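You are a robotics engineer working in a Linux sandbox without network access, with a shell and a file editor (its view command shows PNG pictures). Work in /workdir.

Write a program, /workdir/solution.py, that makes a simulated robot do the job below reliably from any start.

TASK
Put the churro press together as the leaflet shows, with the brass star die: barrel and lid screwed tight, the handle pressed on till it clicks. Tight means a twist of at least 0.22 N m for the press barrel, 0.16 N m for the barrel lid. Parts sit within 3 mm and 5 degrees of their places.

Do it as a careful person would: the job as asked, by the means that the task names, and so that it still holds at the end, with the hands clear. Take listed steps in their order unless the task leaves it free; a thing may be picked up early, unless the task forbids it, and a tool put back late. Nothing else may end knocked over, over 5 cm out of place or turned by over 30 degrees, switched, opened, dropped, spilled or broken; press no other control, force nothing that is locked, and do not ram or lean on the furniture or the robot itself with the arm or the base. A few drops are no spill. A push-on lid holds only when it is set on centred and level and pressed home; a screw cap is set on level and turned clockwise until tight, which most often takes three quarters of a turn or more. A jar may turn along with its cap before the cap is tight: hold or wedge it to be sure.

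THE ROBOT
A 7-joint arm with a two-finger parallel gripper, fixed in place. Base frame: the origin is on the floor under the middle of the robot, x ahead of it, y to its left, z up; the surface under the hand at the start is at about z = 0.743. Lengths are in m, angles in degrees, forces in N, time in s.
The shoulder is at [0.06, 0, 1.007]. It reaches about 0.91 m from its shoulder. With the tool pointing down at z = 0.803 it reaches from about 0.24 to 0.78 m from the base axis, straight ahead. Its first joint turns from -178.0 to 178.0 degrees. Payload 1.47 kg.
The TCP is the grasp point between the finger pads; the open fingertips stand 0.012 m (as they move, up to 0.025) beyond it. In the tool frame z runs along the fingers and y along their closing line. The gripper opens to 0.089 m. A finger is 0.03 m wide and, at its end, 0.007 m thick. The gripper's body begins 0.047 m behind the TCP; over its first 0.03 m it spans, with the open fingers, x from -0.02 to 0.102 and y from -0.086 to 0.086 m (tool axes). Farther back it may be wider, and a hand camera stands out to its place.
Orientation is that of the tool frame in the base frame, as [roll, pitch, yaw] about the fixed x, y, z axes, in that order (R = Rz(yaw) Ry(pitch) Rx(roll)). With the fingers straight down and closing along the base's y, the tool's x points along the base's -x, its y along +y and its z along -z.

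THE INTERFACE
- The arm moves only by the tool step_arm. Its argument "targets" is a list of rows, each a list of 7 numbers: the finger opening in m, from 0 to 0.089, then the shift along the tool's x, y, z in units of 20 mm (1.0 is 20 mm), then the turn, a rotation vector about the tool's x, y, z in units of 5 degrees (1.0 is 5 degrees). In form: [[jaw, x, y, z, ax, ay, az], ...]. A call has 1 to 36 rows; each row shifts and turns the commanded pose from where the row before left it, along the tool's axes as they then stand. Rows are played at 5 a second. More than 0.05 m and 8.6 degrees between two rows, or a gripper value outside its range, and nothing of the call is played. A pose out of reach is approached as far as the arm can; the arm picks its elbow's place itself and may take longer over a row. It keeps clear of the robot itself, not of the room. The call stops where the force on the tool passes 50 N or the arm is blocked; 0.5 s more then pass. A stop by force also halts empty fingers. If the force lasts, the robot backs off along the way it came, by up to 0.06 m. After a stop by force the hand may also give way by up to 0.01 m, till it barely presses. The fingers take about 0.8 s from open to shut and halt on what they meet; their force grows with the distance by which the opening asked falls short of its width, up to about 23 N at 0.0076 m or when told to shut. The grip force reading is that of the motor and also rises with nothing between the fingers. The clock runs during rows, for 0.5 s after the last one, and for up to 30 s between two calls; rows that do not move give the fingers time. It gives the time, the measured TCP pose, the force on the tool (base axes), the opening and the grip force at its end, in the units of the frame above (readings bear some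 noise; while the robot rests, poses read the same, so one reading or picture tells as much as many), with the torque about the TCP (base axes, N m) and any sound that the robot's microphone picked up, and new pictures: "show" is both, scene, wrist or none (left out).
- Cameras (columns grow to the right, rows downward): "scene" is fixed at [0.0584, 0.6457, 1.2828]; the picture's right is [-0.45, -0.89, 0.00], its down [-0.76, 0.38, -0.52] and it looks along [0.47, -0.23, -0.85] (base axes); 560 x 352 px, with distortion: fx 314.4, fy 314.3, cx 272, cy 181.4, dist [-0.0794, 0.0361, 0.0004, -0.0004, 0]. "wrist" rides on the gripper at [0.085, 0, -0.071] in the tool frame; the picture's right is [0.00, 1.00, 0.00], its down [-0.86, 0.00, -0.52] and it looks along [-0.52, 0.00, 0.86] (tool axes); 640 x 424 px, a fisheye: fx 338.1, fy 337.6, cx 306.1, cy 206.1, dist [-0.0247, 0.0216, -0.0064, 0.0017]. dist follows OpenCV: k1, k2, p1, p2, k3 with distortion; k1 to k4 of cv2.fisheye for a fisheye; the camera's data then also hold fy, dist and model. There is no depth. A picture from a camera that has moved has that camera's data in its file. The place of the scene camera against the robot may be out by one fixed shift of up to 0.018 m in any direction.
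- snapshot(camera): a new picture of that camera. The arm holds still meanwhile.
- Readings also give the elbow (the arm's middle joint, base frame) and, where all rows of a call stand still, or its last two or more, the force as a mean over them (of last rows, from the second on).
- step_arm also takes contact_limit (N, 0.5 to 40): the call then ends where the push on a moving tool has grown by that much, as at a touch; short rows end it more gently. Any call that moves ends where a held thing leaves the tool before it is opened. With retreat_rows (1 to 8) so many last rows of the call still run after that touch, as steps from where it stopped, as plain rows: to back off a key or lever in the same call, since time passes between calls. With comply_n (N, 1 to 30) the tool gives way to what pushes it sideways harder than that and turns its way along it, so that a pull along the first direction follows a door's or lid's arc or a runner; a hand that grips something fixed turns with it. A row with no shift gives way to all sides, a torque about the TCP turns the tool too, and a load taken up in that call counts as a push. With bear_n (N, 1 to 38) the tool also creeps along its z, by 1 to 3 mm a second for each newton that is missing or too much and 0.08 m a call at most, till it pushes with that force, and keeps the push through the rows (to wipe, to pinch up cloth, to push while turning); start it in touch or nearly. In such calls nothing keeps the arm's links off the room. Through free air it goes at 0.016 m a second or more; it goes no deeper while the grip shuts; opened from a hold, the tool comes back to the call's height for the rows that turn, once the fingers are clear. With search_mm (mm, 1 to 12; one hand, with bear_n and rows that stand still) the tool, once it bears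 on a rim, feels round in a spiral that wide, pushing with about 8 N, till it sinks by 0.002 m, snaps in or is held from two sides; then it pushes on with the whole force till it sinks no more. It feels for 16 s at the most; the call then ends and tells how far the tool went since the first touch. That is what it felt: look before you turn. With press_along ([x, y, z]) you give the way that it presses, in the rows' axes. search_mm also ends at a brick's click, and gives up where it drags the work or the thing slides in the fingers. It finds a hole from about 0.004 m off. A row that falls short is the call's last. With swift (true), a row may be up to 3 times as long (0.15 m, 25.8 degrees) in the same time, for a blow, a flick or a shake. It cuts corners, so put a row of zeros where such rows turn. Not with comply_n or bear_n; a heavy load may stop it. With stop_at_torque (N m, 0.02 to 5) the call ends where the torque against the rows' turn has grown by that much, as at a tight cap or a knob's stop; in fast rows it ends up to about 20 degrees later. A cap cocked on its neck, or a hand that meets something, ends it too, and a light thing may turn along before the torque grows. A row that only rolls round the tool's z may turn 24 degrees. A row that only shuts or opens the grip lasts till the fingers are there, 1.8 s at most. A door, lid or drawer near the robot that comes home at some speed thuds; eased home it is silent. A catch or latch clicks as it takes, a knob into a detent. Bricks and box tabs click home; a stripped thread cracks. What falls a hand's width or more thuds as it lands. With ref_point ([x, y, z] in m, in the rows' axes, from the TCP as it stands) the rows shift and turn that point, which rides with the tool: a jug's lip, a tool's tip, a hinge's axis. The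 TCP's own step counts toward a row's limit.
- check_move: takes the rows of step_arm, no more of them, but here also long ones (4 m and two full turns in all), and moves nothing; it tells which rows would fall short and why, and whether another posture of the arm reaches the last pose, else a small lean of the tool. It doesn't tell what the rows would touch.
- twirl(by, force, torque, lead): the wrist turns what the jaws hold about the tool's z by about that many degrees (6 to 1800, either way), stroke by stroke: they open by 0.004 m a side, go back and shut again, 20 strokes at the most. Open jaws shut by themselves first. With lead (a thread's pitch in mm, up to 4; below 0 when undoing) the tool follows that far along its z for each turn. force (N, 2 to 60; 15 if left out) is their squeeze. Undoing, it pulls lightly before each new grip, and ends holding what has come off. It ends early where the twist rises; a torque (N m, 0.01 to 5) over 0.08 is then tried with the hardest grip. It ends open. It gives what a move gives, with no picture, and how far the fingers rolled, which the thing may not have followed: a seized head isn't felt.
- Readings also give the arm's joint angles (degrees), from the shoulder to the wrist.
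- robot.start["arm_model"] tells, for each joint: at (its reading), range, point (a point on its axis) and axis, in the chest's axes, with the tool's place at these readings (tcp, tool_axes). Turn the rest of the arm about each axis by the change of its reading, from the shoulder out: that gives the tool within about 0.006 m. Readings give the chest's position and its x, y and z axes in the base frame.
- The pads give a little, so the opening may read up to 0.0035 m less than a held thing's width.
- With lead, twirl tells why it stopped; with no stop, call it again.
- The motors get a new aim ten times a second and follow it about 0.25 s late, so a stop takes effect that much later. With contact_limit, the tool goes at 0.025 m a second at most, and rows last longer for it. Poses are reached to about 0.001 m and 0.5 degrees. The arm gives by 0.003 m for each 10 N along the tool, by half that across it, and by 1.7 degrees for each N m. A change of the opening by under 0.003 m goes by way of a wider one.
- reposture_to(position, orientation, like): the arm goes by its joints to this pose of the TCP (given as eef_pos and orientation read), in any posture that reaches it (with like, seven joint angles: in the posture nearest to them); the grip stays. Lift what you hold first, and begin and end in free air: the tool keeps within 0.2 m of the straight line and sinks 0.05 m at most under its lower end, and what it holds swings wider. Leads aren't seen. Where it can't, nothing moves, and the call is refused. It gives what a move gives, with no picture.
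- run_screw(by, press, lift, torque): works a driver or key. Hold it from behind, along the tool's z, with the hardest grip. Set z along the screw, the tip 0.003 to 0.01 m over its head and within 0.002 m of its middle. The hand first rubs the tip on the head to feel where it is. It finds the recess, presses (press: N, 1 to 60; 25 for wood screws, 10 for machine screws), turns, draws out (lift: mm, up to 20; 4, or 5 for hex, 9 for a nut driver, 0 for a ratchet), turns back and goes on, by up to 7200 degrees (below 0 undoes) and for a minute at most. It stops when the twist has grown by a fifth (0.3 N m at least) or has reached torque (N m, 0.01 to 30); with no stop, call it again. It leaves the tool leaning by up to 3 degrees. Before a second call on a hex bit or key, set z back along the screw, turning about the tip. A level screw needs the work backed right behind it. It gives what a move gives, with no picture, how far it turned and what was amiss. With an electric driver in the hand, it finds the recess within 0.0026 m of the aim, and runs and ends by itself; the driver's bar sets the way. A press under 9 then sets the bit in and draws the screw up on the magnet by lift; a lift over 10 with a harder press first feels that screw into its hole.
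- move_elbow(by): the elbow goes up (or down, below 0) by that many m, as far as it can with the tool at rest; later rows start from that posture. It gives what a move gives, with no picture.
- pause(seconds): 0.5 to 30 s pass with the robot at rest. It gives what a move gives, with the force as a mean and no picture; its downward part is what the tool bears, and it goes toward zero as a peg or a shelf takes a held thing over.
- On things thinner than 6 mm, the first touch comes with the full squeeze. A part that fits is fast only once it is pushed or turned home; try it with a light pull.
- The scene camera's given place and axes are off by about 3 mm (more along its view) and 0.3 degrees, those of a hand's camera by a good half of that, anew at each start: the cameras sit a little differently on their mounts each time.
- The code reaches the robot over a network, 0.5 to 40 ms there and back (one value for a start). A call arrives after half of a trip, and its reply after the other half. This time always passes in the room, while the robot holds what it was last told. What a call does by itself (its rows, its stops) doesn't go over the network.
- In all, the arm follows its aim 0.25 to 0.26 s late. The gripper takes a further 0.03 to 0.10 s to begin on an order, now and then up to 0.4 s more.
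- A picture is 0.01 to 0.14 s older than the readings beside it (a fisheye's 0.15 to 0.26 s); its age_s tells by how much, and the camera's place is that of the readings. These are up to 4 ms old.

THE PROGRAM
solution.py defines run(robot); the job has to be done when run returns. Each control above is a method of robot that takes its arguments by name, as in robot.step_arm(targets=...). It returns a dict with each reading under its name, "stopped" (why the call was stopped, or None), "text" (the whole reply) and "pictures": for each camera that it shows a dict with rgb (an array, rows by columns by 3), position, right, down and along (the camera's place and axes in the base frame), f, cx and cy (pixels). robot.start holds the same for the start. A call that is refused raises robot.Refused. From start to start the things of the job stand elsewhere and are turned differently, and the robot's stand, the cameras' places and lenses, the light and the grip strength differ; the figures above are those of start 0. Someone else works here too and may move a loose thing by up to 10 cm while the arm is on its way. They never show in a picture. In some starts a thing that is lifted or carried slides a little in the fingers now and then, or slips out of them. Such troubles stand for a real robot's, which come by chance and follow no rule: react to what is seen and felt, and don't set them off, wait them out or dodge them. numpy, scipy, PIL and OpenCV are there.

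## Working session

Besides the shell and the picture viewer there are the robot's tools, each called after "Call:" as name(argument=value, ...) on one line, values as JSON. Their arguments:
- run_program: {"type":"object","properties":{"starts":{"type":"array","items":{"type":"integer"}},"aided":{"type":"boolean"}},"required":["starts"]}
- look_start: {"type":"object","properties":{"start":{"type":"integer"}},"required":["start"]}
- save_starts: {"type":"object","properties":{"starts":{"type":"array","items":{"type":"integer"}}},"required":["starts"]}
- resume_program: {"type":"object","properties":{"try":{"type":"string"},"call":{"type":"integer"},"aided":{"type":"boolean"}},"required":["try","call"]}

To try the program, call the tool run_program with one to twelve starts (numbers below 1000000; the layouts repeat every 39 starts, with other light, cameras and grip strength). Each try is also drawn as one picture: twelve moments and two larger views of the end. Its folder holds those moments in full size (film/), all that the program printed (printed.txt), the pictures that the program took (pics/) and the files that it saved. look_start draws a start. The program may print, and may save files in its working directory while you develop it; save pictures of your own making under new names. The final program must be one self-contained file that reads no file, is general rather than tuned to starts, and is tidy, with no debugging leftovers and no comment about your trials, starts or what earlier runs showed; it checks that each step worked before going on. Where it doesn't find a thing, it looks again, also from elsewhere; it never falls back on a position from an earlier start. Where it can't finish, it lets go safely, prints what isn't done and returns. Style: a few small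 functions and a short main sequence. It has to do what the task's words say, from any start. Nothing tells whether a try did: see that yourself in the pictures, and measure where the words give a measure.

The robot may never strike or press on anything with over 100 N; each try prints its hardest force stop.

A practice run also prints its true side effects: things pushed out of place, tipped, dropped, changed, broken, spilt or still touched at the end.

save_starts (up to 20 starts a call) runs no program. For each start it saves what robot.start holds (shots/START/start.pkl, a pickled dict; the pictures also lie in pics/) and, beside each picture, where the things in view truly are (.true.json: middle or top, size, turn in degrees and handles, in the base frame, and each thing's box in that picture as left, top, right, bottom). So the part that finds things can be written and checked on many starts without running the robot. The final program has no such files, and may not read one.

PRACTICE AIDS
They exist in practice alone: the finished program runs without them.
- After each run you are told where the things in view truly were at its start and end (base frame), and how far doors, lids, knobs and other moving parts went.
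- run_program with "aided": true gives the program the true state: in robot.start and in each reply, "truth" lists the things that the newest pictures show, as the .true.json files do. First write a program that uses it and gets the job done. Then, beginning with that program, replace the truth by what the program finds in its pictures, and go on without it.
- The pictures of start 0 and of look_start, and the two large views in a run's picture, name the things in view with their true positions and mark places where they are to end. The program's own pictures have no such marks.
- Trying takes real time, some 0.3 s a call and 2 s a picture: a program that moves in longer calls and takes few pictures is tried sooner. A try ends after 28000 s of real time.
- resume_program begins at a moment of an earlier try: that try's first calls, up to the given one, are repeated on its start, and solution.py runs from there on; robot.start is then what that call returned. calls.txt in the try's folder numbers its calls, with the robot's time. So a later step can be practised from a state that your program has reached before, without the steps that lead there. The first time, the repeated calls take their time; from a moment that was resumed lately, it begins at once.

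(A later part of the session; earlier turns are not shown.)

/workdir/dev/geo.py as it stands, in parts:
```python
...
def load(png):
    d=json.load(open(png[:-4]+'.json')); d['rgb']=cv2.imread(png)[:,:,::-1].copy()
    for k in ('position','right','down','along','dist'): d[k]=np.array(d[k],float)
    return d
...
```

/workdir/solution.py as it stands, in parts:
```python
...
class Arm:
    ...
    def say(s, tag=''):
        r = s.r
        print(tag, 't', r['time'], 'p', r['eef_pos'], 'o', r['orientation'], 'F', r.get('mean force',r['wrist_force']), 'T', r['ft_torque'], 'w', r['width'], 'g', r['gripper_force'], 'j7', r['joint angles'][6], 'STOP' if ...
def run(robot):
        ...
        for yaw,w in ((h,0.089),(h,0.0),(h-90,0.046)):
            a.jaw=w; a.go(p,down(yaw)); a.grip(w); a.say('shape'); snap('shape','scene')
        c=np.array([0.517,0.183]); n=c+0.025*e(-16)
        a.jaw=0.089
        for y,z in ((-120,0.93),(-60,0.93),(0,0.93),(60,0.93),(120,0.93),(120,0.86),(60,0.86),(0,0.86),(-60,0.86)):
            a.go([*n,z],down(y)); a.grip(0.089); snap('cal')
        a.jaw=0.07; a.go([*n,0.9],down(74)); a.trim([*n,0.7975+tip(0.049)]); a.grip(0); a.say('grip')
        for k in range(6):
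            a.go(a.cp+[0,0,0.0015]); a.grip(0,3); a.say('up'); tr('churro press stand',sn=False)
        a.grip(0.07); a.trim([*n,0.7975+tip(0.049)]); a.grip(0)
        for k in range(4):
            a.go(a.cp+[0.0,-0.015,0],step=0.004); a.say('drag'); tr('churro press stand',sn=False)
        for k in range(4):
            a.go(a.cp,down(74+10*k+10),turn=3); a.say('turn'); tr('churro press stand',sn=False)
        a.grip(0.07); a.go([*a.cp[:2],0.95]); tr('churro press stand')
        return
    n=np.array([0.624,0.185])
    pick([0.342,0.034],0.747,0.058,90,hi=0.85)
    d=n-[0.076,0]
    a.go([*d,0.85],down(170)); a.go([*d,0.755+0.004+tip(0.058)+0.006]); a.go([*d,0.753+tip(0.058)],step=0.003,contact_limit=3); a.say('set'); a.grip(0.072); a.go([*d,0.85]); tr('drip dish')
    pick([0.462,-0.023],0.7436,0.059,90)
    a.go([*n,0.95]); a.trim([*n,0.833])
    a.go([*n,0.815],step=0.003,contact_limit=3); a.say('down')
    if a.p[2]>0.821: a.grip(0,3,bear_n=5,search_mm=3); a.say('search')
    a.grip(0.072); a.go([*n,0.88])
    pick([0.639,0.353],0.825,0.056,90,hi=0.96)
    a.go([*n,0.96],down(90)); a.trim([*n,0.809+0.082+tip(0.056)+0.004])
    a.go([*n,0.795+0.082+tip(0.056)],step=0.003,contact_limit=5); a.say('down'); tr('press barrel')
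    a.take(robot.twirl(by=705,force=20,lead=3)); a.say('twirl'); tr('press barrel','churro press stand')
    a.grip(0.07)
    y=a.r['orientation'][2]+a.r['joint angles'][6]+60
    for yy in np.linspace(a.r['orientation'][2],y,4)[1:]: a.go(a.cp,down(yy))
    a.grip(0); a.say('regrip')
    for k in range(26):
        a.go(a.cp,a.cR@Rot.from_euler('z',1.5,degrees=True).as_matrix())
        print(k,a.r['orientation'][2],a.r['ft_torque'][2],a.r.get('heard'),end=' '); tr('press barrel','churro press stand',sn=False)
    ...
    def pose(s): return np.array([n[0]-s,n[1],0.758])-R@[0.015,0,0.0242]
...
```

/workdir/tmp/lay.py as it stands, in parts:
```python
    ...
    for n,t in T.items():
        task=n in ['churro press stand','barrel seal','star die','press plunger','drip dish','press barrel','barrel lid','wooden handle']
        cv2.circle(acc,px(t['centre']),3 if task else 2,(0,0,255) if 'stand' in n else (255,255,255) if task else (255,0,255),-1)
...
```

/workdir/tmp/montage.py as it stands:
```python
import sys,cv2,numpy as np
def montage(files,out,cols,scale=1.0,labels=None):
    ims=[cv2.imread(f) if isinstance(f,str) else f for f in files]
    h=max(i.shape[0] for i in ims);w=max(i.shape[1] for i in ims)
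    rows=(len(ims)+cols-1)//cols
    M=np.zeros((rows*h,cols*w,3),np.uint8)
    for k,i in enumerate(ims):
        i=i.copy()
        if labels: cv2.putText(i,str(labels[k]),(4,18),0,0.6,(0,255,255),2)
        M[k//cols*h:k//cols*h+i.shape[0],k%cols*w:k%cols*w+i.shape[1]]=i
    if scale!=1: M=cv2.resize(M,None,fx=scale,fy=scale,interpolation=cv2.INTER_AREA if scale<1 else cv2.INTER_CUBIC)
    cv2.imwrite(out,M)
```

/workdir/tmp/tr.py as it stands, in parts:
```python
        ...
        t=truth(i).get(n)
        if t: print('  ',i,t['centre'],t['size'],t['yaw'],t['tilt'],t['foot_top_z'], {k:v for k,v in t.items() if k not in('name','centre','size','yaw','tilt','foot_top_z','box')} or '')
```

View /workdir/tmp/m1.png

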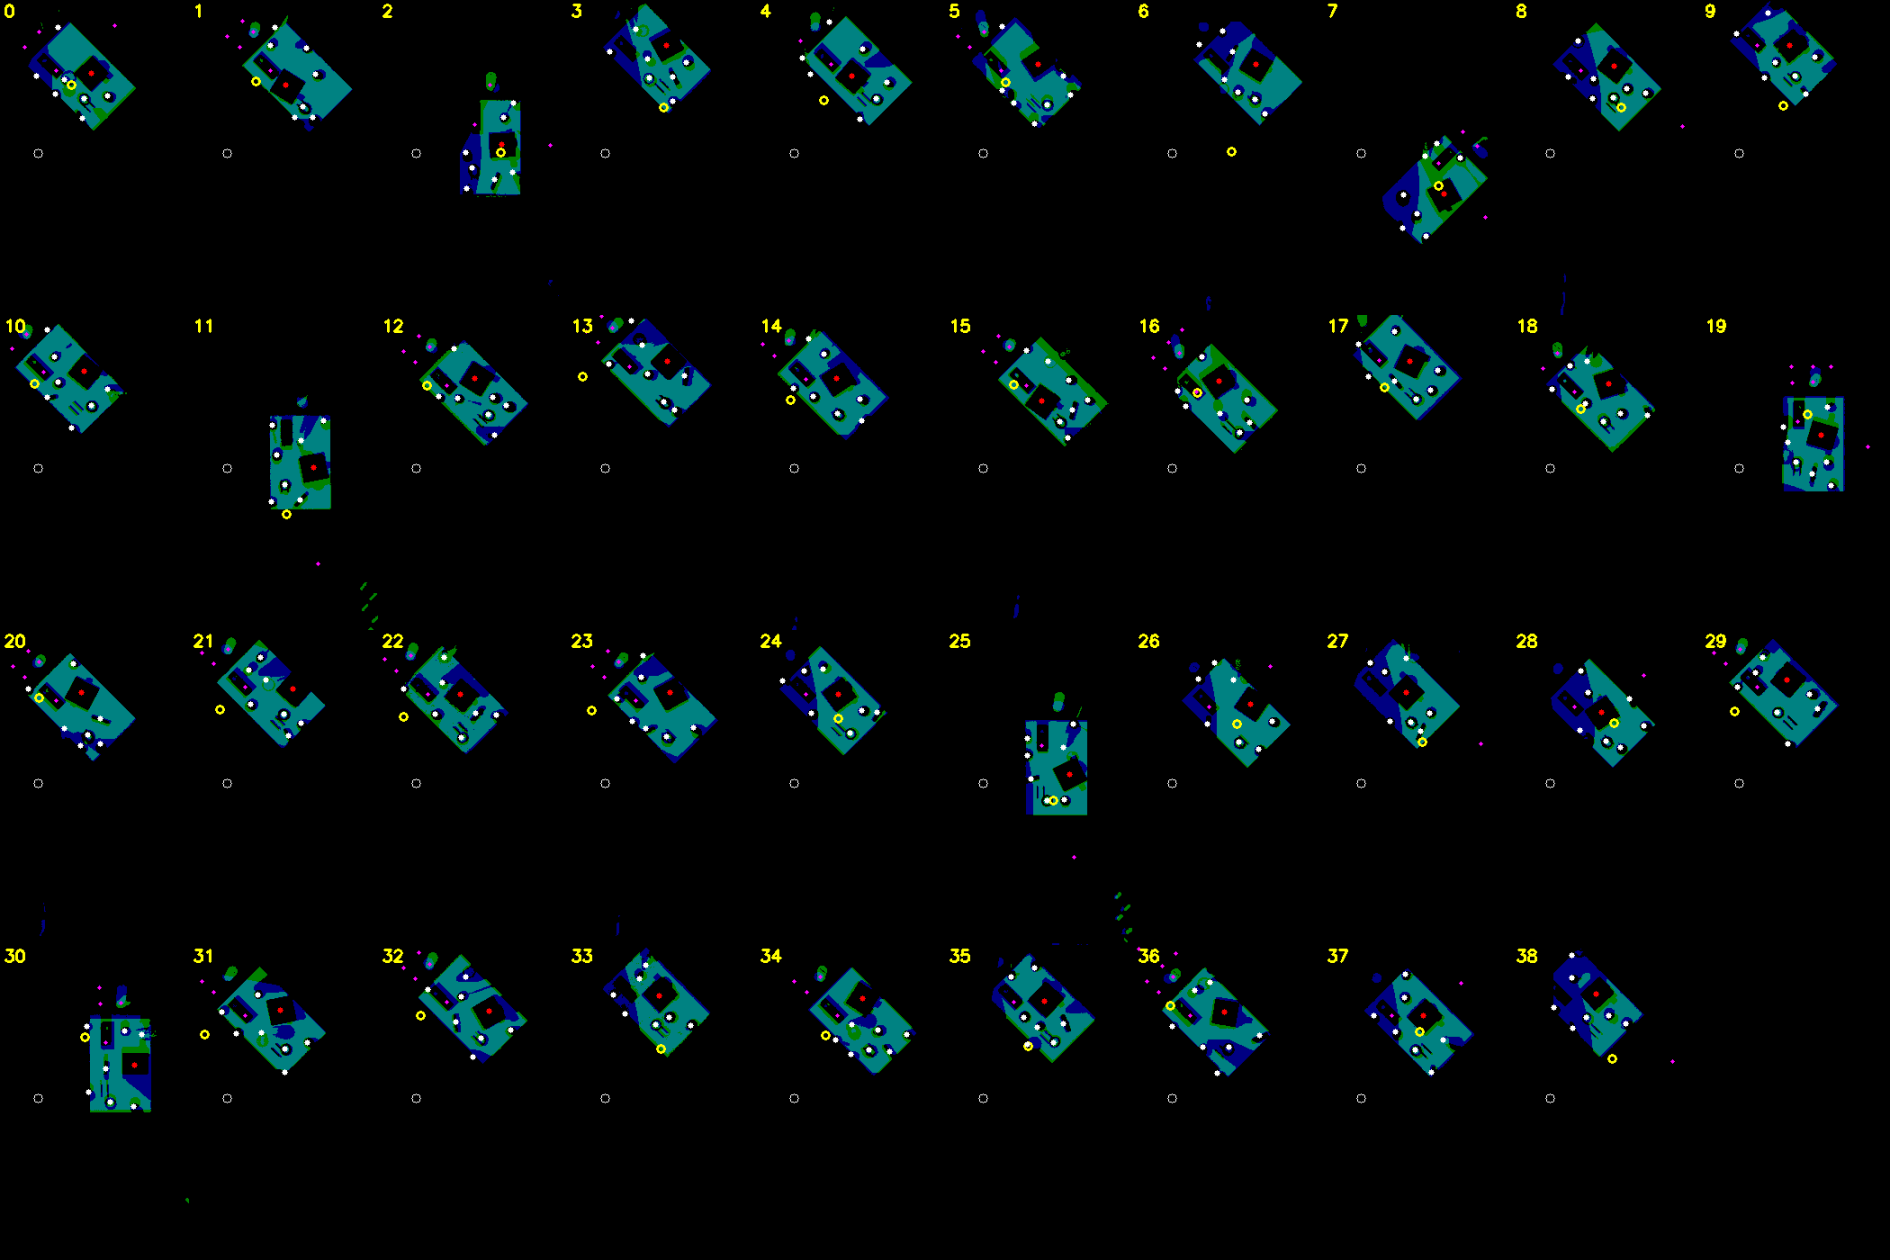

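```bash
mkdir -p /workdir/src; cd /workdir; cat > src/a_head.py <<'E'
"""Puts the churro press together: seal, star die, barrel, plunger, lid, handle and drip dish."""
from dataclasses import dataclass, replace

import cv2
import numpy as np
from scipy import ndimage
from scipy.spatial.transform import Rotation

UP = np.array([0.0, 0.0, 1.0])
SHOULDER = np.array([0.06, 0.0, 1.007])
TABLE = 0.743
OPEN = 0.089


# ---------------------------------------------------------------- geometry

def unit(v):
    return v / (np.linalg.norm(v, axis=-1, keepdims=True) + 1e-12)


def level(angle):
    """Horizontal unit vector(s) at an angle (degrees) from the base's x."""
    a = np.radians(angle)
    return np.stack([np.cos(a), np.sin(a), np.zeros_like(a)], -1)


def heading(v):
    return np.degrees(np.arctan2(v[..., 1], v[..., 0]))


def wrap(angle):
    return (angle + 180) % 360 - 180


def angle_between(a, b):
    return np.degrees(np.arccos(np.clip(np.sum(a * b, -1), -1, 1)))


def turn(vector):
    """Rotation matrix of a rotation vector in degrees."""
    return Rotation.from_rotvec(vector, degrees=True).as_matrix()


def swing(a, b):
    """The shortest rotation that takes direction a to direction b."""
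    return turn(unit(np.cross(a, b)) * angle_between(a, b)[..., None])


def hand_axes(yaw, along=-UP):
    """Tool axes with the camera side toward yaw, then leant so that the fingers point along."""
    return swing(-UP, along) @ turn(np.multiply.outer(yaw, UP)) @ np.diag([1.0, -1.0, -1.0])


def hand_yaw(R):
    return heading((swing(R[:, 2], -UP) @ R)[:, 0])


def fingertip(width):
    """How far the fingertips stand beyond the TCP at an opening."""
    return np.sqrt(0.055 ** 2 - (0.035465 - (OPEN - width) / 2) ** 2) - 0.030039


@dataclass
class Pose:
    p: np.ndarray
    R: np.ndarray

    @property
    def axis(self):
        return self.R[..., 2]

    def __matmul__(self, other):
        return Pose(self.p + (self.R @ other.p[..., None])[..., 0], self.R @ other.R)

    def __getitem__(self, index):
        return Pose(self.p[index], self.R[index])

    def inverse(self):
        back = np.swapaxes(self.R, -1, -2)
        return Pose(-(back @ self.p[..., None])[..., 0], back)

    def shifted(self, by):
        return Pose(self.p + by, self.R)

    def carry(self, points):
        """Points of this frame in the base frame."""
        return points @ np.swapaxes(self.R, -1, -2) + self.p[..., None, :]

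    def local(self, points):
        return (points - self.p) @ self.R


def posture(hand):
    """Wrist centre, its distance from the shoulder and the last joint's angle, elbow up."""
    z = hand.axis
    forearm = unit(hand.p - SHOULDER) * [1, 1, 0] - 0.6 * UP
    for _ in range(3):
        offset = unit(forearm - z * np.sum(forearm * z, -1, keepdims=True))
        wrist = hand.p - 0.247 * z - 0.076 * offset
        span = np.linalg.norm(wrist - SHOULDER, axis=-1)
        bend = np.arccos(np.clip((span ** 2 + 0.351 ** 2 - 0.298 ** 2) / (2 * span * 0.351), -1, 1))
        slope = np.arcsin((wrist[..., 2] - SHOULDER[2]) / span) - bend - 0.22
        forearm = level(heading(wrist - SHOULDER)) * np.cos(slope)[..., None] + UP * np.sin(slope)[..., None]
    x = hand.R[..., 0]
    roll = np.degrees(np.arctan2(np.sum(np.cross(offset, x) * z, -1), np.sum(offset * x, -1)))
    return wrist, span, roll


def reachable(hand, reach=0.640):
    wrist, span, roll = posture(hand)
    return (span < reach) & (np.hypot(*(wrist - SHOULDER).T[:2]).T > 0.13) & (np.abs(roll) < 150)


def within_reach(hand):
    """The pose, drawn toward a comfortable distance from the robot until the arm gets there."""
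    out = level(heading(hand.p - SHOULDER))
    sign = 1 if posture(hand)[1] < 0.45 else -1
    for _ in range(40):
        if reachable(hand, 0.63):
            break
        hand = hand.shifted(0.01 * sign * out)
    return hand
E
cat > src/b_arm.py <<'E'


# ---------------------------------------------------------------- arm

class Arm:
    """Moves the hand to poses in the base frame and keeps the newest readings."""

    def __init__(self, robot):
        self.robot = robot
        self.jaw = OPEN
        self.read(robot.start)
        picture = robot.start['pictures']['wrist']
        self.mount = self.pose.inverse() @ camera_pose(picture)

    def read(self, reply):
        self.reply = reply
        R = Rotation.from_euler('xyz', reply['orientation'], degrees=True).as_matrix()
        self.pose = self.aim = Pose(np.array(reply['eef_pos'], float), R)
        self.width = reply['width']
        self.roll = reply['joint angles'][6]
        self.stopped = reply['stopped']
        return not self.stopped

    def rows(self, goals, step, twist):
        """Rows through the goals; the hand turns the way that keeps its last joint in range."""
        rows, last = [], self.aim
        free_yaw = heading(last.p - SHOULDER) - self.roll
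        yaw = free_yaw + wrap(hand_yaw(last.R) - free_yaw)
        for goal in goals:
            first, first_yaw = last, yaw
            free_yaw = heading(goal.p - SHOULDER) - posture(goal)[2]
            yaw += wrap(hand_yaw(goal.R) - yaw)
            if abs(yaw - free_yaw) > 180 and abs(yaw - first_yaw) > 20:
                yaw = free_yaw + wrap(yaw - free_yaw)
            angle = 1.1 * np.hypot(yaw - first_yaw, angle_between(first.axis, goal.axis))
            count = int(max(np.linalg.norm(goal.p - first.p) / step, angle / twist)) + 1
            for t in np.arange(1, count + 1) / count:
                R = hand_axes(first_yaw + t * (yaw - first_yaw), unit(first.axis + t * (goal.axis - first.axis)))
                now = Pose(first.p + t * (goal.p - first.p), R)
                change = last.inverse() @ now
                spin = Rotation.from_matrix(change.R).as_rotvec(degrees=True)
                rows.append([float(v) for v in (self.jaw, *change.p / 0.02, *spin / 5)])
                last = now
        return rows

    def move(self, *goals, step=0.04, twist=8.0, **options):
        """True if the hand got to the last goal without a stop."""
        rows = self.rows(goals, step, twist)
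        for first in range(0, len(rows), 36):
            if not self.read(self.robot.step_arm(targets=rows[first:first + 36], **options)):
                return False
        self.aim = goals[-1]
        return True

    def settle(self, goal, tolerance=0.0004):
        """Moves to a near goal and trims away what the joints' friction leaves."""
        if not self.move(goal, step=0.02, twist=5):
            return False
        for _ in range(6):
            error = goal.p - self.pose.p
            if np.linalg.norm(error * [1, 1, 0.5]) < tolerance:
                break
            if not self.move(self.aim.shifted(0.6 * error)):
                return False
        return True

    def still(self, count=1, **options):
        aim = self.aim
        done = self.read(self.robot.step_arm(targets=[[self.jaw] + [0.0] * 6] * count, **options))
        if done and not options:
            self.aim = aim
        return done

    def grip(self, width):
        self.jaw = float(min(width, OPEN))
        return self.still()

    def look(self):
        self.still()
        picture = self.robot.snapshot(camera='wrist')['pictures']['wrist']
        return View(picture, self.pose, self.mount, self.width)
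E
cat > src/c_view.py <<'E'


# ---------------------------------------------------------------- pictures

def camera_pose(picture):
    axes = np.array([picture['right'], picture['down'], picture['along']], float).T
    return Pose(np.array(picture['position'], float), Rotation.from_matrix(axes).as_matrix())


def project(picture, points):
    """Pixels of points given in the camera's frame."""
    x, y, z = np.moveaxis(points, -1, 0)
    k, off_axis = picture['dist'], np.hypot(x, y) + 1e-12
    if picture['model'] == 'fisheye':
        t = np.arctan2(off_axis, z)
        scale = t * np.polyval([k[3], k[2], k[1], k[0], 1], np.minimum(t * t, 1.7)) / off_axis
    else:
        z = np.maximum(z, 1e-3)
        scale = np.polyval([k[1], k[0], 1], np.minimum(off_axis / z, 1.5) ** 2) / z
    return np.stack([picture['f'] * x * scale + picture['cx'], picture['fy'] * y * scale + picture['cy']], -1)


def sample(image, pixels):
    pixels = pixels.astype(np.float32)
    return cv2.remap(image, pixels[..., 0], pixels[..., 1], cv2.INTER_LINEAR)


class View:
    def __init__(self, picture, hand, mount, width):
        self.picture, self.hand, self.mount, self.width = picture, hand, mount, width
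E
cat > dev/collect.py <<'E'


import pickle
def grid(centre, half, cell):
    x, y = (np.arange(-h, h + 1e-9, cell) for h in half)
    return centre.carry(np.stack([*np.meshgrid(x, y), np.zeros((len(y), len(x)))], -1).reshape(-1, 3)).reshape(len(y), len(x), 3)

def find_mat(pictures):
    points = grid(Pose(np.array([0.4, 0, TABLE]), np.eye(3)), (0.7, 1.0), 0.005)
    green = np.zeros(points.shape[:2], bool)
    for picture in pictures:
        r, g, b = np.moveaxis(sample(picture['rgb'], project(picture, camera_pose(picture).local(points))).astype(float), -1, 0)
        green |= (g > 1.12 * r) & (g > 1.05 * b) & (g > 30)
    labels, count = ndimage.label(ndimage.binary_opening(green, iterations=2))
    cells = points[labels == 1 + np.argmax(np.bincount(labels.ravel())[1:])]
    (x, y), size, angle = cv2.minAreaRect(cells[:, :2].astype(np.float32))
    yaw = angle + (90 if size[0] > size[1] else 0)
    centre = np.array([x, y, TABLE])
    if level(yaw) @ (centre - SHOULDER) < 0: yaw += 180
    print('mat', np.round(centre,3), round(yaw), np.round(size,3))
    return Pose(centre, turn(yaw * UP))

def run(robot):
    arm = Arm(robot); log = []
    T = {}
    def snap(tag):
        arm.still(); r = robot.snapshot(camera='wrist')
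        for t in r['truth']:
            if t['name'] in T and np.linalg.norm(np.subtract(t['centre'], T[t['name']]['centre'])) > 0.004: print('MOVED', t['name'], T[t['name']]['centre'], t['centre'], t['tilt'], 'at', tag, arm.reply['time'])
            T[t['name']] = t
        log.append(dict(tag=tag, pic=r['pictures']['wrist'], p=arm.pose.p, R=arm.pose.R, w=arm.width, truth=r['truth'], q=arm.reply['joint angles'], aim=(arm.aim.p, arm.aim.R), elbow=arm.reply['elbow']))
        e = np.linalg.norm(arm.aim.p - arm.pose.p)
        if e > 0.004 or abs(posture(arm.pose)[2] - arm.roll) > 20: print(tag, 'off', round(e,4), 'roll', round(float(posture(arm.pose)[2])), arm.roll)
    def go(*g):
        if not arm.move(*g): print('STOP', arm.stopped)
    mat = find_mat(robot.start['pictures'].values())
    out = mat.R[:, 0]; yaw = heading(out)
    R = hand_axes(yaw, unit(0.45 * out - UP))
    arm.jaw = 0.0
    for k, (a, b) in enumerate(((-0.07, 0.15), (0.07, 0.15), (0, 0), (-0.07, -0.15), (0.07, -0.15))):
        eye = mat.carry(np.array([[a, b, 0.44]]))[0]
        go(within_reach(Pose(eye - R @ arm.mount.p, R))); snap('survey')
    s = T['churro press stand']; neck = np.array(s['centre']) + 0.025 * level(s['yaw'] + 90.0); neck[2] = 0.9
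    arm.jaw = OPEN; b = heading(neck - SHOULDER)
    for k, dy in enumerate((-120, 0, 120)):
        g = within_reach(Pose(neck, hand_axes(b + dy)))
        go(*([g.shifted(0.08 * UP)] if k == 0 else []), g); snap('cal')
    rng = np.random.default_rng(int(neck[0] * 1e4))
    for n in ['barrel seal', 'star die', 'press barrel', 'press plunger', 'barrel lid', 'wooden handle', 'drip dish']:
        t = T[n]; p = np.array([*t['centre'][:2], t['foot_top_z'][1]]); b = heading(p - SHOULDER)
        y = b + rng.uniform(-100, 100)
        for lean in (0, 0.2, 0.4, 0.6, 0.8):
            z = unit(lean * level(b) - UP)
            g = Pose(p - z * max(0.08, (0.86 - p[2]) / -z[2]), hand_axes(y, z))
            if reachable(g, 0.62): break
        hi = lambda q: within_reach(Pose(np.array([*q.p[:2], 0.95]), q.R))
        go(hi(arm.aim), hi(g), g); snap(n)
    go(hi(arm.aim)); snap('end')
    print({k: v for k, v in robot.check_move(targets=[[0.089, 20.0, 0, 0, 0, 0, 0]]).items() if k != 'pictures'} if abs(neck[0] - 0.377) < 0.002 else '')
    pickle.dump(dict(log=log, mat=(mat.p, mat.R), mount=(arm.mount.p, arm.mount.R)), open('log.pkl', 'wb'))
E
cat src/a_head.py src/b_arm.py src/c_view.py dev/collect.py > solution.py
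python3 - <<'E'
import sys,pickle; sys.path.insert(0,'/workdir')
from solution import *
for i in range(39):
    s=pickle.load(open(f'/workdir/shots/{i}/start.pkl','rb'))
    class Rb: start=s
    a=Arm(Rb); print(i, round(float(posture(a.pose)[2])), a.roll, np.round(a.mount.p,4), end=' ')
    find_mat(s['pictures'].values())
print(s['arm_model'])
E
```

```text
0 -116 -116.6 [ 0.084   0.0006 -0.0704] mat [0.299 0.429 0.743] 45 [0.336 0.523]
1 -112 -112.2 [ 0.0855  0.0004 -0.0703] mat [0.448 0.425 0.743] 45 [0.343 0.534]
2 -180 -139.8 [ 0.0858 -0.0004 -0.0702] mat [0.472 0.032 0.743] 360 [0.525 0.335]
3 -142 -141.7 [ 0.0861  0.0003 -0.0704] mat [0.345 0.53  0.743] 45 [0.339 0.537]
4 -120 -119.4 [ 0.085   0.001  -0.0704] mat [0.41  0.46  0.743] 45 [0.339 0.523]
5 -108 -108.3 [ 0.0844 -0.0006 -0.0703] mat [0.303 0.442 0.743] 45 [0.354 0.537]
6 -179 -154.2 [ 0.0853  0.0007 -0.0705] mat [0.476 0.451 0.743] 45 [0.357 0.516]
7 157 157.3 [ 0.0847  0.0002 -0.0701] mat [ 0.451 -0.199  0.743] 315 [0.527 0.354]
8 -148 -147.6 [ 0.0845 -0.0004 -0.0702] mat [0.376 0.426 0.743] 45 [0.336 0.523]
9 -133 -133.9 [ 0.0855  0.0007 -0.0703] mat [0.31  0.565 0.743] 45 [0.339 0.516]
10 -88 -87.9 [ 0.0846  0.0006 -0.0703] mat [0.235 0.497 0.743] 45 [0.343 0.527]
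11 142 142.2 [ 0.0844  0.0008 -0.0703] mat [0.465 0.035 0.743] 1 [0.336 0.524]
12 -98 -97.7 [ 0.0861  0.     -0.0704] mat [0.381 0.424 0.743] 45 [0.339 0.527]
13 -76 -76.4 [ 0.0859 -0.0003 -0.0703] mat [0.345 0.53  0.743] 45 [0.346 0.53 ]
14 -87 -87.5 [ 0.0862  0.0001 -0.0701] mat [0.268 0.47  0.743] 45 [0.35  0.562]
15 -110 -110.3 [ 0.0847 -0.0006 -0.0703] mat [0.446 0.429 0.743] 45 [0.339 0.527]
16 -109 -108.8 [ 0.0844 -0.0002 -0.0703] mat [0.34  0.387 0.743] 45 [0.343 0.527]
17 -106 -106.5 [ 0.0855 -0.0003 -0.0701] mat [0.311 0.566 0.743] 45 [0.343 0.53 ]
18 -118 -119.1 [ 0.0844 -0.0003 -0.0701] mat [0.341 0.396 0.743] 45 [0.343 0.53 ]
19 -142 -142.0 [ 0.0861 -0.0001 -0.0702] mat [0.472 0.137 0.743] 360 [0.525 0.345]
20 -91 -91.0 [ 0.0849  0.001  -0.0703] mat [0.293 0.412 0.743] 45 [0.361 0.523]
21 -84 -84.7 [ 0.0847  0.0011 -0.0702] mat [0.302 0.495 0.743] 45 [0.336 0.52 ]
22 -80 -79.8 [ 0.0859  0.0004 -0.0703] mat [0.284 0.474 0.743] 45 [0.371 0.523]
23 -80 -79.8 [ 0.0857  0.0006 -0.0704] mat [0.376 0.419 0.743] 45 [0.339 0.534]
24 -125 -124.7 [ 0.0861  0.0001 -0.0706] mat [0.273 0.46  0.743] 45 [0.343 0.527]
25 166 133.2 [ 0.0843  0.0003 -0.0703] mat [0.465 0.087 0.743] 360 [0.525 0.34 ]
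26 -138 -138.1 [ 0.0852 -0.0007 -0.0702] mat [0.414 0.394 0.743] 45 [0.343 0.523]
27 -147 -143.6 [ 0.0842 -0.0002 -0.0704] mat [0.315 0.507 0.743] 45 [0.371 0.527]
28 -137 -137.2 [ 0.0853  0.0006 -0.0704] mat [0.341 0.389 0.743] 45 [0.339 0.52 ]
29 -87 -86.9 [ 0.0853 -0.001  -0.0702] mat [0.31  0.498 0.743] 45 [0.343 0.52 ]
30 -128 -128.4 [ 0.0842 -0.0011 -0.0704] mat [0.517 0.195 0.743] 0 [0.345 0.54 ]
31 -71 -71.0 [ 0.0844 -0.0004 -0.0701] mat [0.306 0.429 0.743] 45 [0.339 0.52 ]
32 -93 -93.3 [ 0.0849  0.0007 -0.0701] mat [0.371 0.496 0.743] 45 [0.343 0.523]
33 -139 -138.3 [ 0.0849 -0.001  -0.0704] mat [0.344 0.536 0.743] 45 [0.346 0.52 ]
34 -117 -117.7 [ 0.0847  0.001  -0.0699] mat [0.442 0.428 0.743] 45 [0.339 0.523]
35 -132 -132.0 [ 0.084  -0.0006 -0.0699] mat [0.375 0.5   0.743] 45 [0.361 0.523]
36 -89 -88.9 [ 0.0853  0.0007 -0.0705] mat [0.301 0.421 0.743] 45 [0.35  0.523]
37 -131 -131.3 [ 0.086   0.0001 -0.0702] mat [0.384 0.421 0.743] 45 [0.339 0.527]
38 -148 -144.0 [ 0.0859  0.0002 -0.0702] mat [0.278 0.528 0.743] 45 [0.339 0.516]
{'at': [53.95, -13.97, -19.98, 120.97, -4.97, 72.25, -143.96], 'range': [[-175.0, 175.0], [-116.0, 118.0], [-175.0, 175.0], [-3.0, 181.0], [-175.0, 175.0], [-95.0, 178.0], [-175.0, 175.0]], 'point': [[0.06, 0.0, 0.0], [0.06, 0.0, 0.0], [0.0184, -0.0572, 0.2843], [0.0611, -0.029, 0.2962], [0.3478, 0.1713, 0.2654], [0.3478, 0.1713, 0.2654], [0.4093, 0.216, 0.1684]], 'axis': [[0.0, 0.0, 1.0], [-0.8085, 0.5885, 0.0], [-0.142, -0.1951, 0.9704], [-0.5647, 0.8211, 0.0825], [0.7702, 0.5603, -0.3048], [-0.5883, 0.8087, 0.0], [0.0001, 0.0, -1.0]], 'slides': [False, False, False, False, False, False, False], 'tcp': [0.4093, 0.216, 0.0186], 'tool_axes': [[-1.0, 0.0001, -0.0001], [0.0001, 1.0, 0.0], [0.0001, 0.0, -1.0]]}
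```

Call:
run_program(starts=[0,2,4,6,7,13], aided=true)

```text
start 0: the program ran to its end; ended at 61 s after 49 calls; force stops 0; side effects: none; picture: runs/014_start0/film.png
truly, at the start (base frame, m): churro press stand middle [0.359, 0.443, 0.776], turned -46.0 degrees; barrel seal middle [0.318, 0.302, 0.75], turned -54.0 degrees; star die middle [0.053, 0.429, 0.758], turned 117.0 degrees; press plunger middle [0.171, 0.699, 0.806], turned -155.0 degrees; drip dish middle [0.158, 0.329, 0.751], turned -65.0 degrees; press barrel middle [0.209, 0.405, 0.798], turned -139.0 degrees; barrel lid middle [0.448, 0.316, 0.754], turned 5.0 degrees; wooden handle middle [0.305, 0.194, 0.753], turned 121.0 degrees; round die middle [0.162, 0.459, 0.763], turned -45.0 degrees; scourer pack middle [-0.011, 0.59, 0.757], turned 48.0 degrees; descaler tub middle [0.068, 0.673, 0.76], turned -39.0 degrees; churro press leaflet middle [0.489, 0.707, 0.873], turned -44.0 degrees
truly, at the end (base frame, m): churro press stand middle [0.359, 0.443, 0.776], turned -46.0 degrees; barrel seal middle [0.318, 0.302, 0.75], turned -54.0 degrees; star die middle [0.053, 0.429, 0.758], turned 117.0 degrees; press plunger middle [0.171, 0.699, 0.806], turned -155.0 degrees; drip dish middle [0.158, 0.329, 0.751], turned -65.0 degrees; press barrel middle [0.209, 0.405, 0.798], turned -139.0 degrees; barrel lid middle [0.448, 0.316, 0.754], turned 5.0 degrees; wooden handle middle [0.305, 0.194, 0.753], turned 121.0 degrees; round die middle [0.162, 0.459, 0.763], turned -45.0 degrees; descaler tub middle [0.068, 0.673, 0.76], turned -39.0 degrees
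truly, parts that move: brown carton right top flap turns from 90 (shut) to 0 (open) degrees: -0 at the start, -0 to -0 on the way, -0 at the end
mat [0.299 0.429 0.743] 45 [0.336 0.523]
MOVED short divider [0.728, 0.147, 0.77] [0.754, 0.122, 0.77] 0 at barrel lid 50.8
MOVED short divider [0.754, 0.122, 0.77] [0.779, 0.096, 0.77] 0 at barrel lid 50.8
MOVED short divider [0.779, 0.096, 0.77] [0.728, 0.147, 0.77] 0 at wooden handle 55.8
end off 0.0024 roll -49 -70.3
{'stopped': None, 'text': 'every row is in reach', 'every row is in reach': '', 'truth': [{'name': 'churro press stand', 'centre': [0.359, 0.443, 0.776], 'size': [0.136, 0.14, 0.066], 'yaw': -46.0, 'tilt': 0, 'foot_top_z': [0.743, 0.809]}, {'name': 'barrel seal', 'centre': [0.318, 0.302, 0.75], 'size': [0.059, 0.059, 0.004], 'yaw': -54.0, 'tilt': 10, 'foot_top_z': [0.742, 0.759]}, {'name': 'star die', 'centre': [0.053, 0.429, 0.758], 'size': [0.046, 0.046, 0.032], 'yaw': 117.0, 'tilt': 11, 'foot_top_z': [0.737, 0.779]}, {'name': 'press plunger', 'centre': [0.171, 0.699, 0.806], 'size': [0.048, 0.048, 0.132], 'yaw': -155.0, 'tilt': 0, 'foot_top_z': [0.74, 0.872]}, {'name': 'drip dish', 'centre': [0.158, 0.329, 0.751], 'size': [0.058, 0.058, 0.017], 'yaw': -65.0, 'tilt': 5, 'foot_top_z': [0.739, 0.763]}, {'name': 'press barrel', 'centre': [0.209, 0.405, 0.798], 'size': [0.056, 0.056, 0.11], 'yaw': -139.0, 'tilt': 0, 'foot_top_z': [0.743, 0.853]}, {'name': 'barrel lid', 'centre': [0.448, 0.316, 0.754], 'size': [0.058, 0.058, 0.023], 'yaw': 5.0, 'tilt': 0, 'foot_top_z': [0.743, 0.766]}, {'name': 'wooden handle', 'centre': [0.305, 0.194, 0.753], 'size': [0.096, 0.022, 0.021], 'yaw': 121.0, 'tilt': 0, 'foot_top_z': [0.743, 0.764]}, {'name': 'round die', 'centre': [0.162, 0.459, 0.763], 'size': [0.046, 0.046, 0.032],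 'yaw': -45.0, 'tilt': 0, 'foot_top_z': [0.747, 0.779]}, {'name': 'descaler tub', 'centre': [0.068, 0.673, 0.76], 'size': [0.05, 0.05, 0.041], 'yaw': -39.0, 'tilt': 0, 'foot_top_z': [0.74, 0.781]}]}

start 2: the program ran to its end; ended at 61 s after 48 calls; force stops 0; side effects: none; picture: runs/014_start2/film.png
truly, at the start (base frame, m): churro press stand middle [0.536, 0.048, 0.776], turned -87.0 degrees; barrel seal middle [0.375, -0.083, 0.753], turned -94.0 degrees; star die middle [0.601, 0.278, 0.759], turned 150.0 degrees; press plunger middle [0.548, 0.196, 0.809], turned -12.0 degrees; drip dish middle [0.341, -0.197, 0.751], turned -112.0 degrees; press barrel middle [0.599, -0.105, 0.798], turned 7.0 degrees; barrel lid middle [0.337, 0.002, 0.754], turned 96.0 degrees; wooden handle middle [0.499, -0.149, 0.753], turned -113.0 degrees; round die middle [0.389, 0.16, 0.763], turned -90.0 degrees; churro press leaflet middle [0.806, 0.043, 0.873], turned -91.0 degrees; descaler tub middle [0.474, 0.378, 0.76], turned -84.0 degrees
truly, at the end (base frame, m): churro press stand middle [0.536, 0.048, 0.776], turned -87.0 degrees; barrel seal middle [0.375, -0.083, 0.753], turned -94.0 degrees; star die middle [0.601, 0.278, 0.759], turned 150.0 degrees; press plunger middle [0.548, 0.196, 0.809], turned -12.0 degrees; drip dish middle [0.341, -0.197, 0.751], turned -112.0 degrees; press barrel middle [0.599, -0.105, 0.798], turned 7.0 degrees; barrel lid middle [0.337, 0.002, 0.754], turned 96.0 degrees; wooden handle middle [0.499, -0.149, 0.753], turned -113.0 degrees; short divider middle [0.569, -0.461, 0.77], turned 0.0 degrees; round die middle [0.389, 0.16, 0.763], turned -90.0 degrees; short divider middle [0.569,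 -0.497, 0.77], turned 0.0 degrees; short divider middle [0.569, -0.533, 0.77], turned 0.0 degrees
truly, parts that move: brown carton back top flap turns from 90 (shut) to 0 (open) degrees: 0 at the start, 0 to 0 on the way, 0 at the end; brown carton right top flap turns from 90 (shut) to 0 (open) degrees: -0 at the start, -0 to -0 on the way, -0 at the end
mat [0.472 0.032 0.743] 360 [0.525 0.335]
survey off 0.0011 roll 7 34.2
survey off 0.0015 roll -34 15.5
survey off 0.0027 roll -23 17.2
MOVED short divider [0.569, -0.461, 0.77] [0.569, -0.497, 0.77] 0 at press barrel 44.1
MOVED short divider [0.569, -0.497, 0.77] [0.569, -0.461, 0.77] 0 at wooden handle 55.6
MOVED short divider [0.569, -0.461, 0.77] [0.569, -0.497, 0.77] 0 at wooden handle 55.6
MOVED short divider [0.569, -0.497, 0.77] [0.569, -0.533, 0.77] 0 at wooden handle 55.6
MOVED short divider [0.569, -0.533, 0.77] [0.569, -0.461, 0.77] 0 at drip dish 59.6
MOVED short divider [0.569, -0.461, 0.77] [0.569, -0.497, 0.77] 0 at drip dish 59.6
MOVED short divider [0.569, -0.497, 0.77] [0.569, -0.533, 0.77] 0 at drip dish 59.6
MOVED short divider [0.569, -0.533, 0.77] [0.569, -0.461, 0.77] 0 at end 61.5
MOVED short divider [0.569, -0.461, 0.77] [0.569, -0.497, 0.77] 0 at end 61.5
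MOVED short divider [0.569, -0.497, 0.77] [0.569, -0.533, 0.77] 0 at end 61.5

start 4: the program ran to its end; ended at 62 s after 48 calls; force stops 0; side effects: none; picture: runs/014_start4/film.png
truly, at the start (base frame, m): churro press stand middle [0.382, 0.43, 0.776], turned 139.0 degrees; barrel seal middle [0.518, 0.303, 0.745], turned -22.0 degrees; star die middle [0.154, 0.436, 0.757], turned -161.0 degrees; press plunger middle [0.256, 0.728, 0.806], turned -46.0 degrees; drip dish middle [0.576, 0.393, 0.751], turned -18.0 degrees; press barrel middle [0.109, 0.528, 0.797], turned -71.0 degrees; barrel lid middle [0.443, 0.576, 0.754], turned -90.0 degrees; wooden handle middle [0.429, 0.189, 0.753], turned 105.0 degrees; round die middle [0.268, 0.494, 0.763], turned -45.0 degrees; scourer pack middle [0.095, 0.625, 0.757], turned 48.0 degrees
truly, at the end (base frame, m): churro press stand middle [0.382, 0.43, 0.776], turned 139.0 degrees; barrel seal middle [0.518, 0.303, 0.745], turned -22.0 degrees; star die middle [0.154, 0.436, 0.757], turned -161.0 degrees; press plunger middle [0.256, 0.728, 0.806], turned -46.0 degrees; drip dish middle [0.576, 0.393, 0.751], turned -18.0 degrees; press barrel middle [0.109, 0.528, 0.797], turned -71.0 degrees; barrel lid middle [0.443, 0.576, 0.754], turned -90.0 degrees; wooden handle middle [0.429, 0.189, 0.753], turned 105.0 degrees; churro press leaflet middle [0.612, 0.727, 0.873], turned -40.0 degrees; round die middle [0.268, 0.494, 0.763], turned -45.0 degrees; short divider middle [0.834, 0.182, 0.77], turned 45.0 degrees; short divider middle [0.86, 0.157, 0.77], turned 45.0 degrees; short divider middle [0.885, 0.132, 0.77], turned 45.0 degrees
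truly, parts that move: brown carton right bottom flap turns from 90 (shut) to 0 (open) degrees: -0 at the start, -0 to -0 on the way, -0 at the end; brown carton right wall turns from 90 (shut) to 0 (open) degrees: 2 at the start, 2 to 2 on the way, 2 at the end; brown carton right top flap turns from 90 (shut) to 0 (open) degrees: -0 at the start, -0 to -0 on the way, -0 at the end
mat [0.41  0.46  0.743] 45 [0.339 0.523]
MOVED short divider [0.834, 0.182, 0.77] [0.86, 0.157, 0.77] 0 at barrel seal 34.8
MOVED short divider [0.86, 0.157, 0.77] [0.885, 0.132, 0.77] 0 at barrel seal 34.8
MOVED short divider [0.885, 0.132, 0.77] [0.834, 0.182, 0.77] 0 at wooden handle 56.1
MOVED short divider [0.834, 0.182, 0.77] [0.86, 0.157, 0.77] 0 at wooden handle 56.1
MOVED short divider [0.86, 0.157, 0.77] [0.834, 0.182, 0.77] 0 at drip dish 60.1
MOVED short divider [0.834, 0.182, 0.77] [0.86, 0.157, 0.77] 0 at drip dish 60.1
MOVED short divider [0.86, 0.157, 0.77] [0.885, 0.132, 0.77] 0 at drip dish 60.1
MOVED short divider [0.885, 0.132, 0.77] [0.834, 0.182, 0.77] 0 at end 62.2
MOVED short divider [0.834, 0.182, 0.77] [0.86, 0.157, 0.77] 0 at end 62.2
MOVED short divider [0.86, 0.157, 0.77] [0.885, 0.132, 0.77] 0 at end 62.2

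start 6: the program ran to its end; ended at 70 s after 48 calls; force stops 0; side effects: none; picture: runs/014_start6/film.png
truly, at the start (base frame, m): churro press stand middle [0.529, 0.492, 0.776], turned -32.0 degrees; barrel seal middle [0.522, 0.299, 0.753], turned -51.0 degrees; star die middle [0.212, 0.602, 0.757], turned -171.0 degrees; press plunger middle [0.341, 0.676, 0.809], turned -160.0 degrees; drip dish middle [0.427, 0.336, 0.751], turned -28.0 degrees; press barrel middle [0.355, 0.408, 0.798], turned -125.0 degrees; barrel lid middle [0.576, 0.218, 0.754], turned -68.0 degrees; wooden handle middle [0.397, 0.565, 0.753], turned 56.0 degrees
truly, at the end (base frame, m): churro press stand middle [0.529, 0.492, 0.776], turned -32.0 degrees; barrel seal middle [0.522, 0.299, 0.753], turned -51.0 degrees; star die middle [0.212, 0.602, 0.757], turned -171.0 degrees; press plunger middle [0.341, 0.676, 0.809], turned -160.0 degrees; drip dish middle [0.427, 0.336, 0.751], turned -28.0 degrees; press barrel middle [0.355, 0.408, 0.798], turned -125.0 degrees; barrel lid middle [0.576, 0.218, 0.754], turned -68.0 degrees; wooden handle middle [0.397, 0.565, 0.753], turned 56.0 degrees; round die middle [0.339, 0.494, 0.763], turned -45.0 degrees; scourer pack middle [0.165, 0.625, 0.757], turned 48.0 degrees
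truly, parts that move: brown carton right bottom flap turns from 90 (shut) to 0 (open) degrees: -0 at the start, -0 to -0 on the way, -0 at the end; brown carton right wall turns from 90 (shut) to 0 (open) degrees: 2 at the start, 2 to 2 on the way, 2 at the end; brown carton back bottom flap turns from 90 (shut) to 0 (open) degrees: 0 at the start, 0 to 0 on the way, 0 at the end; brown carton right top flap turns from 90 (shut) to 0 (open) degrees: -0 at the start, -0 to -0 on the way, -0 at the end
mat [0.476 0.451 0.743] 45 [0.357 0.516]
MOVED short divider [0.905, 0.182, 0.77] [0.931, 0.157, 0.77] 0 at barrel seal 35.9
MOVED short divider [0.931, 0.157, 0.77] [0.905, 0.182, 0.77] 0 at barrel lid 55.0
MOVED short divider [0.905, 0.182, 0.77] [0.931, 0.157, 0.77] 0 at barrel lid 55.0
MOVED short divider [0.931, 0.157, 0.77] [0.956, 0.132, 0.77] 0 at barrel lid 55.0

start 7: the program ran to its end; ended at 70 s after 48 calls; force stops 0; side effects: none; picture: runs/014_start7/film.png
truly, at the start (base frame, m): churro press stand middle [0.521, -0.228, 0.776], turned 120.0 degrees; barrel seal middle [0.297, -0.231, 0.753], turned -132.0 degrees; star die middle [0.482, 0.053, 0.759], turned -8.0 degrees; press plunger middle [0.611, -0.027, 0.809], turned 30.0 degrees; drip dish middle [0.371, -0.336, 0.751], turned 49.0 degrees; press barrel middle [0.418, -0.019, 0.798], turned -21.0 degrees; barrel lid middle [0.424, -0.461, 0.754], turned -65.0 degrees; wooden handle middle [0.292, -0.415, 0.753], turned 98.0 degrees; round die middle [0.494, -0.056, 0.763], turned -135.0 degrees; churro press leaflet middle [0.75, -0.358, 0.873], turned -134.0 degrees; descaler tub middle [0.709, 0.038, 0.76], turned -129.0 degrees; scourer pack middle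 [0.625, 0.117, 0.757], turned -42.0 degrees
truly, at the end (base frame, m): churro press stand middle [0.521, -0.228, 0.776], turned 120.0 degrees; barrel seal middle [0.297, -0.231, 0.753], turned -132.0 degrees; star die middle [0.482, 0.053, 0.759], turned -8.0 degrees; press plunger middle [0.611, -0.027, 0.809], turned 30.0 degrees; drip dish middle [0.371, -0.336, 0.751], turned 49.0 degrees; press barrel middle [0.418, -0.019, 0.798], turned -21.0 degrees; barrel lid middle [0.424, -0.461, 0.754], turned -65.0 degrees; wooden handle middle [0.292, -0.415, 0.753], turned 98.0 degrees; round die middle [0.494, -0.056, 0.763], turned -135.0 degrees; short divider middle [0.182, -0.622, 0.77], turned -45.0 degrees; churro press leaflet middle [0.75, -0.358, 0.873], turned -134.0 degrees; short divider middle [0.157, -0.648, 0.77], turned -45.0 degrees
truly, parts that move: brown carton right bottom flap turns from 90 (shut) to 0 (open) degrees: -0 at the start, -0 to -0 on the way, -0 at the end; brown carton back bottom flap turns from 90 (shut) to 0 (open) degrees: 0 at the start, 0 to 0 on the way, 0 at the end; brown carton right wall turns from 90 (shut) to 0 (open) degrees: 2 at the start, 2 to 2 on the way, 2 at the end
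mat [ 0.451 -0.199  0.743] 315 [0.527 0.354]
survey off 0.0026 roll -4 20.3
MOVED short divider [0.182, -0.622, 0.77] [0.157, -0.648, 0.77] 0 at barrel seal 38.2
MOVED short divider [0.157, -0.648, 0.77] [0.182, -0.622, 0.77] 0 at barrel lid 55.6
MOVED short divider [0.182, -0.622, 0.77] [0.157, -0.648, 0.77] 0 at barrel lid 55.6
MOVED short divider [0.157, -0.648, 0.77] [0.182, -0.622, 0.77] 0 at wooden handle 61.8
MOVED short divider [0.182, -0.622, 0.77] [0.157, -0.648, 0.77] 0 at wooden handle 61.8
MOVED short divider [0.157, -0.648, 0.77] [0.182, -0.622, 0.77] 0 at drip dish 67.9
MOVED short divider [0.182, -0.622, 0.77] [0.157, -0.648, 0.77] 0 at drip dish 67.9
MOVED short divider [0.157, -0.648, 0.77] [0.182, -0.622, 0.77] 0 at end 69.8
MOVED short divider [0.182, -0.622, 0.77] [0.157, -0.648, 0.77] 0 at end 69.8

start 13: the program ran to its end; ended at 70 s after 48 calls; force stops 0; side effects: none; picture: runs/014_start13/film.png
truly, at the start (base frame, m): churro press stand middle [0.405, 0.593, 0.776], turned -45.0 degrees; barrel seal middle [0.386, 0.368, 0.753], turned -49.0 degrees; star die middle [0.207, 0.816, 0.756], turned 52.0 degrees; press plunger middle [0.081, 0.576, 0.809], turned -85.0 degrees; drip dish middle [0.449, 0.321, 0.751], turned -43.0 degrees; press barrel middle [0.265, 0.684, 0.798], turned -11.0 degrees; barrel lid middle [0.296, 0.521, 0.754], turned 101.0 degrees; wooden handle middle [0.5, 0.514, 0.753], turned 82.0 degrees; scourer pack middle [0.024, 0.696, 0.757], turned 48.0 degrees; tablet pack middle [-0.043, 0.756, 0.758], turned 43.0 degrees; round die middle [0.197, 0.565, 0.763], turned -45.0 degrees; descaler tub middle [0.103, 0.779, 0.76], turned -39.0 degrees; test strip pack middle [0.042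, 0.841, 0.752], turned 46.0 degrees
truly, at the end (base frame, m): churro press stand middle [0.405, 0.593, 0.776], turned -45.0 degrees; barrel seal middle [0.386, 0.368, 0.753], turned -49.0 degrees; star die middle [0.207, 0.816, 0.756], turned 52.0 degrees; press plunger middle [0.081, 0.576, 0.809], turned -85.0 degrees; drip dish middle [0.449, 0.321, 0.751], turned -43.0 degrees; press barrel middle [0.265, 0.684, 0.798], turned -11.0 degrees; barrel lid middle [0.296, 0.521, 0.754], turned 101.0 degrees; wooden handle middle [0.5, 0.514, 0.753], turned 82.0 degrees; short divider middle [0.764, 0.253, 0.77], turned 45.0 degrees; round die middle [0.197, 0.565, 0.763], turned -45.0 degrees; short divider middle [0.789, 0.228, 0.77], turned 45.0 degrees; short divider middle [0.815, 0.202, 0.77], turned 45.0 degrees
truly, parts that move: brown carton right wall turns from 90 (shut) to 0 (open) degrees: 2 at the start, 2 to 2 on the way, 2 at the end; brown carton right top flap turns from 90 (shut) to 0 (open) degrees: -0 at the start, -0 to -0 on the way, -0 at the end; brown carton right bottom flap turns from 90 (shut) to 0 (open) degrees: -0 at the start, -0 to -0 on the way, -0 at the end
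mat [0.345 0.53  0.743] 45 [0.346 0.53 ]
MOVED short divider [0.764, 0.253, 0.77] [0.789, 0.228, 0.77] 0 at drip dish 68.2
MOVED short divider [0.789, 0.228, 0.77] [0.815, 0.202, 0.77] 0 at drip dish 68.2
MOVED short divider [0.815, 0.202, 0.77] [0.764, 0.253, 0.77] 0 at end 70.1
MOVED short divider [0.764, 0.253, 0.77] [0.789, 0.228, 0.77] 0 at end 70.1
MOVED short divider [0.789, 0.228, 0.77] [0.815, 0.202, 0.77] 0 at end 70.1
```

```bash
cd /workdir; sed -i "s/if t\['name'\] in T and np/if 'divider' not in t['name'] and t['name'] in T and np/; /check_move/d; /print('mat'/d; s/abs(posture(arm.pose)\[2\] - arm.roll) > 20/abs(posture(arm.pose)[2] - arm.roll) > 50/" dev/collect.py; cat src/a_head.py src/b_arm.py src/c_view.py dev/collect.py > solution.py; python3 -c "
import pickle,sys
sys.path.insert(0,'tmp')
from montage import montage
L=pickle.load(open('runs/014_start6/log.pkl','rb'))['log']
montage([l['pic']['rgb'][:,:,::-1] for l in L[:5]+L[8:15]],'tmp/m1.png',3,0.95,[l['tag'] for l in L[:5]+L[8:15]])
"
```

```text
(no output)
```

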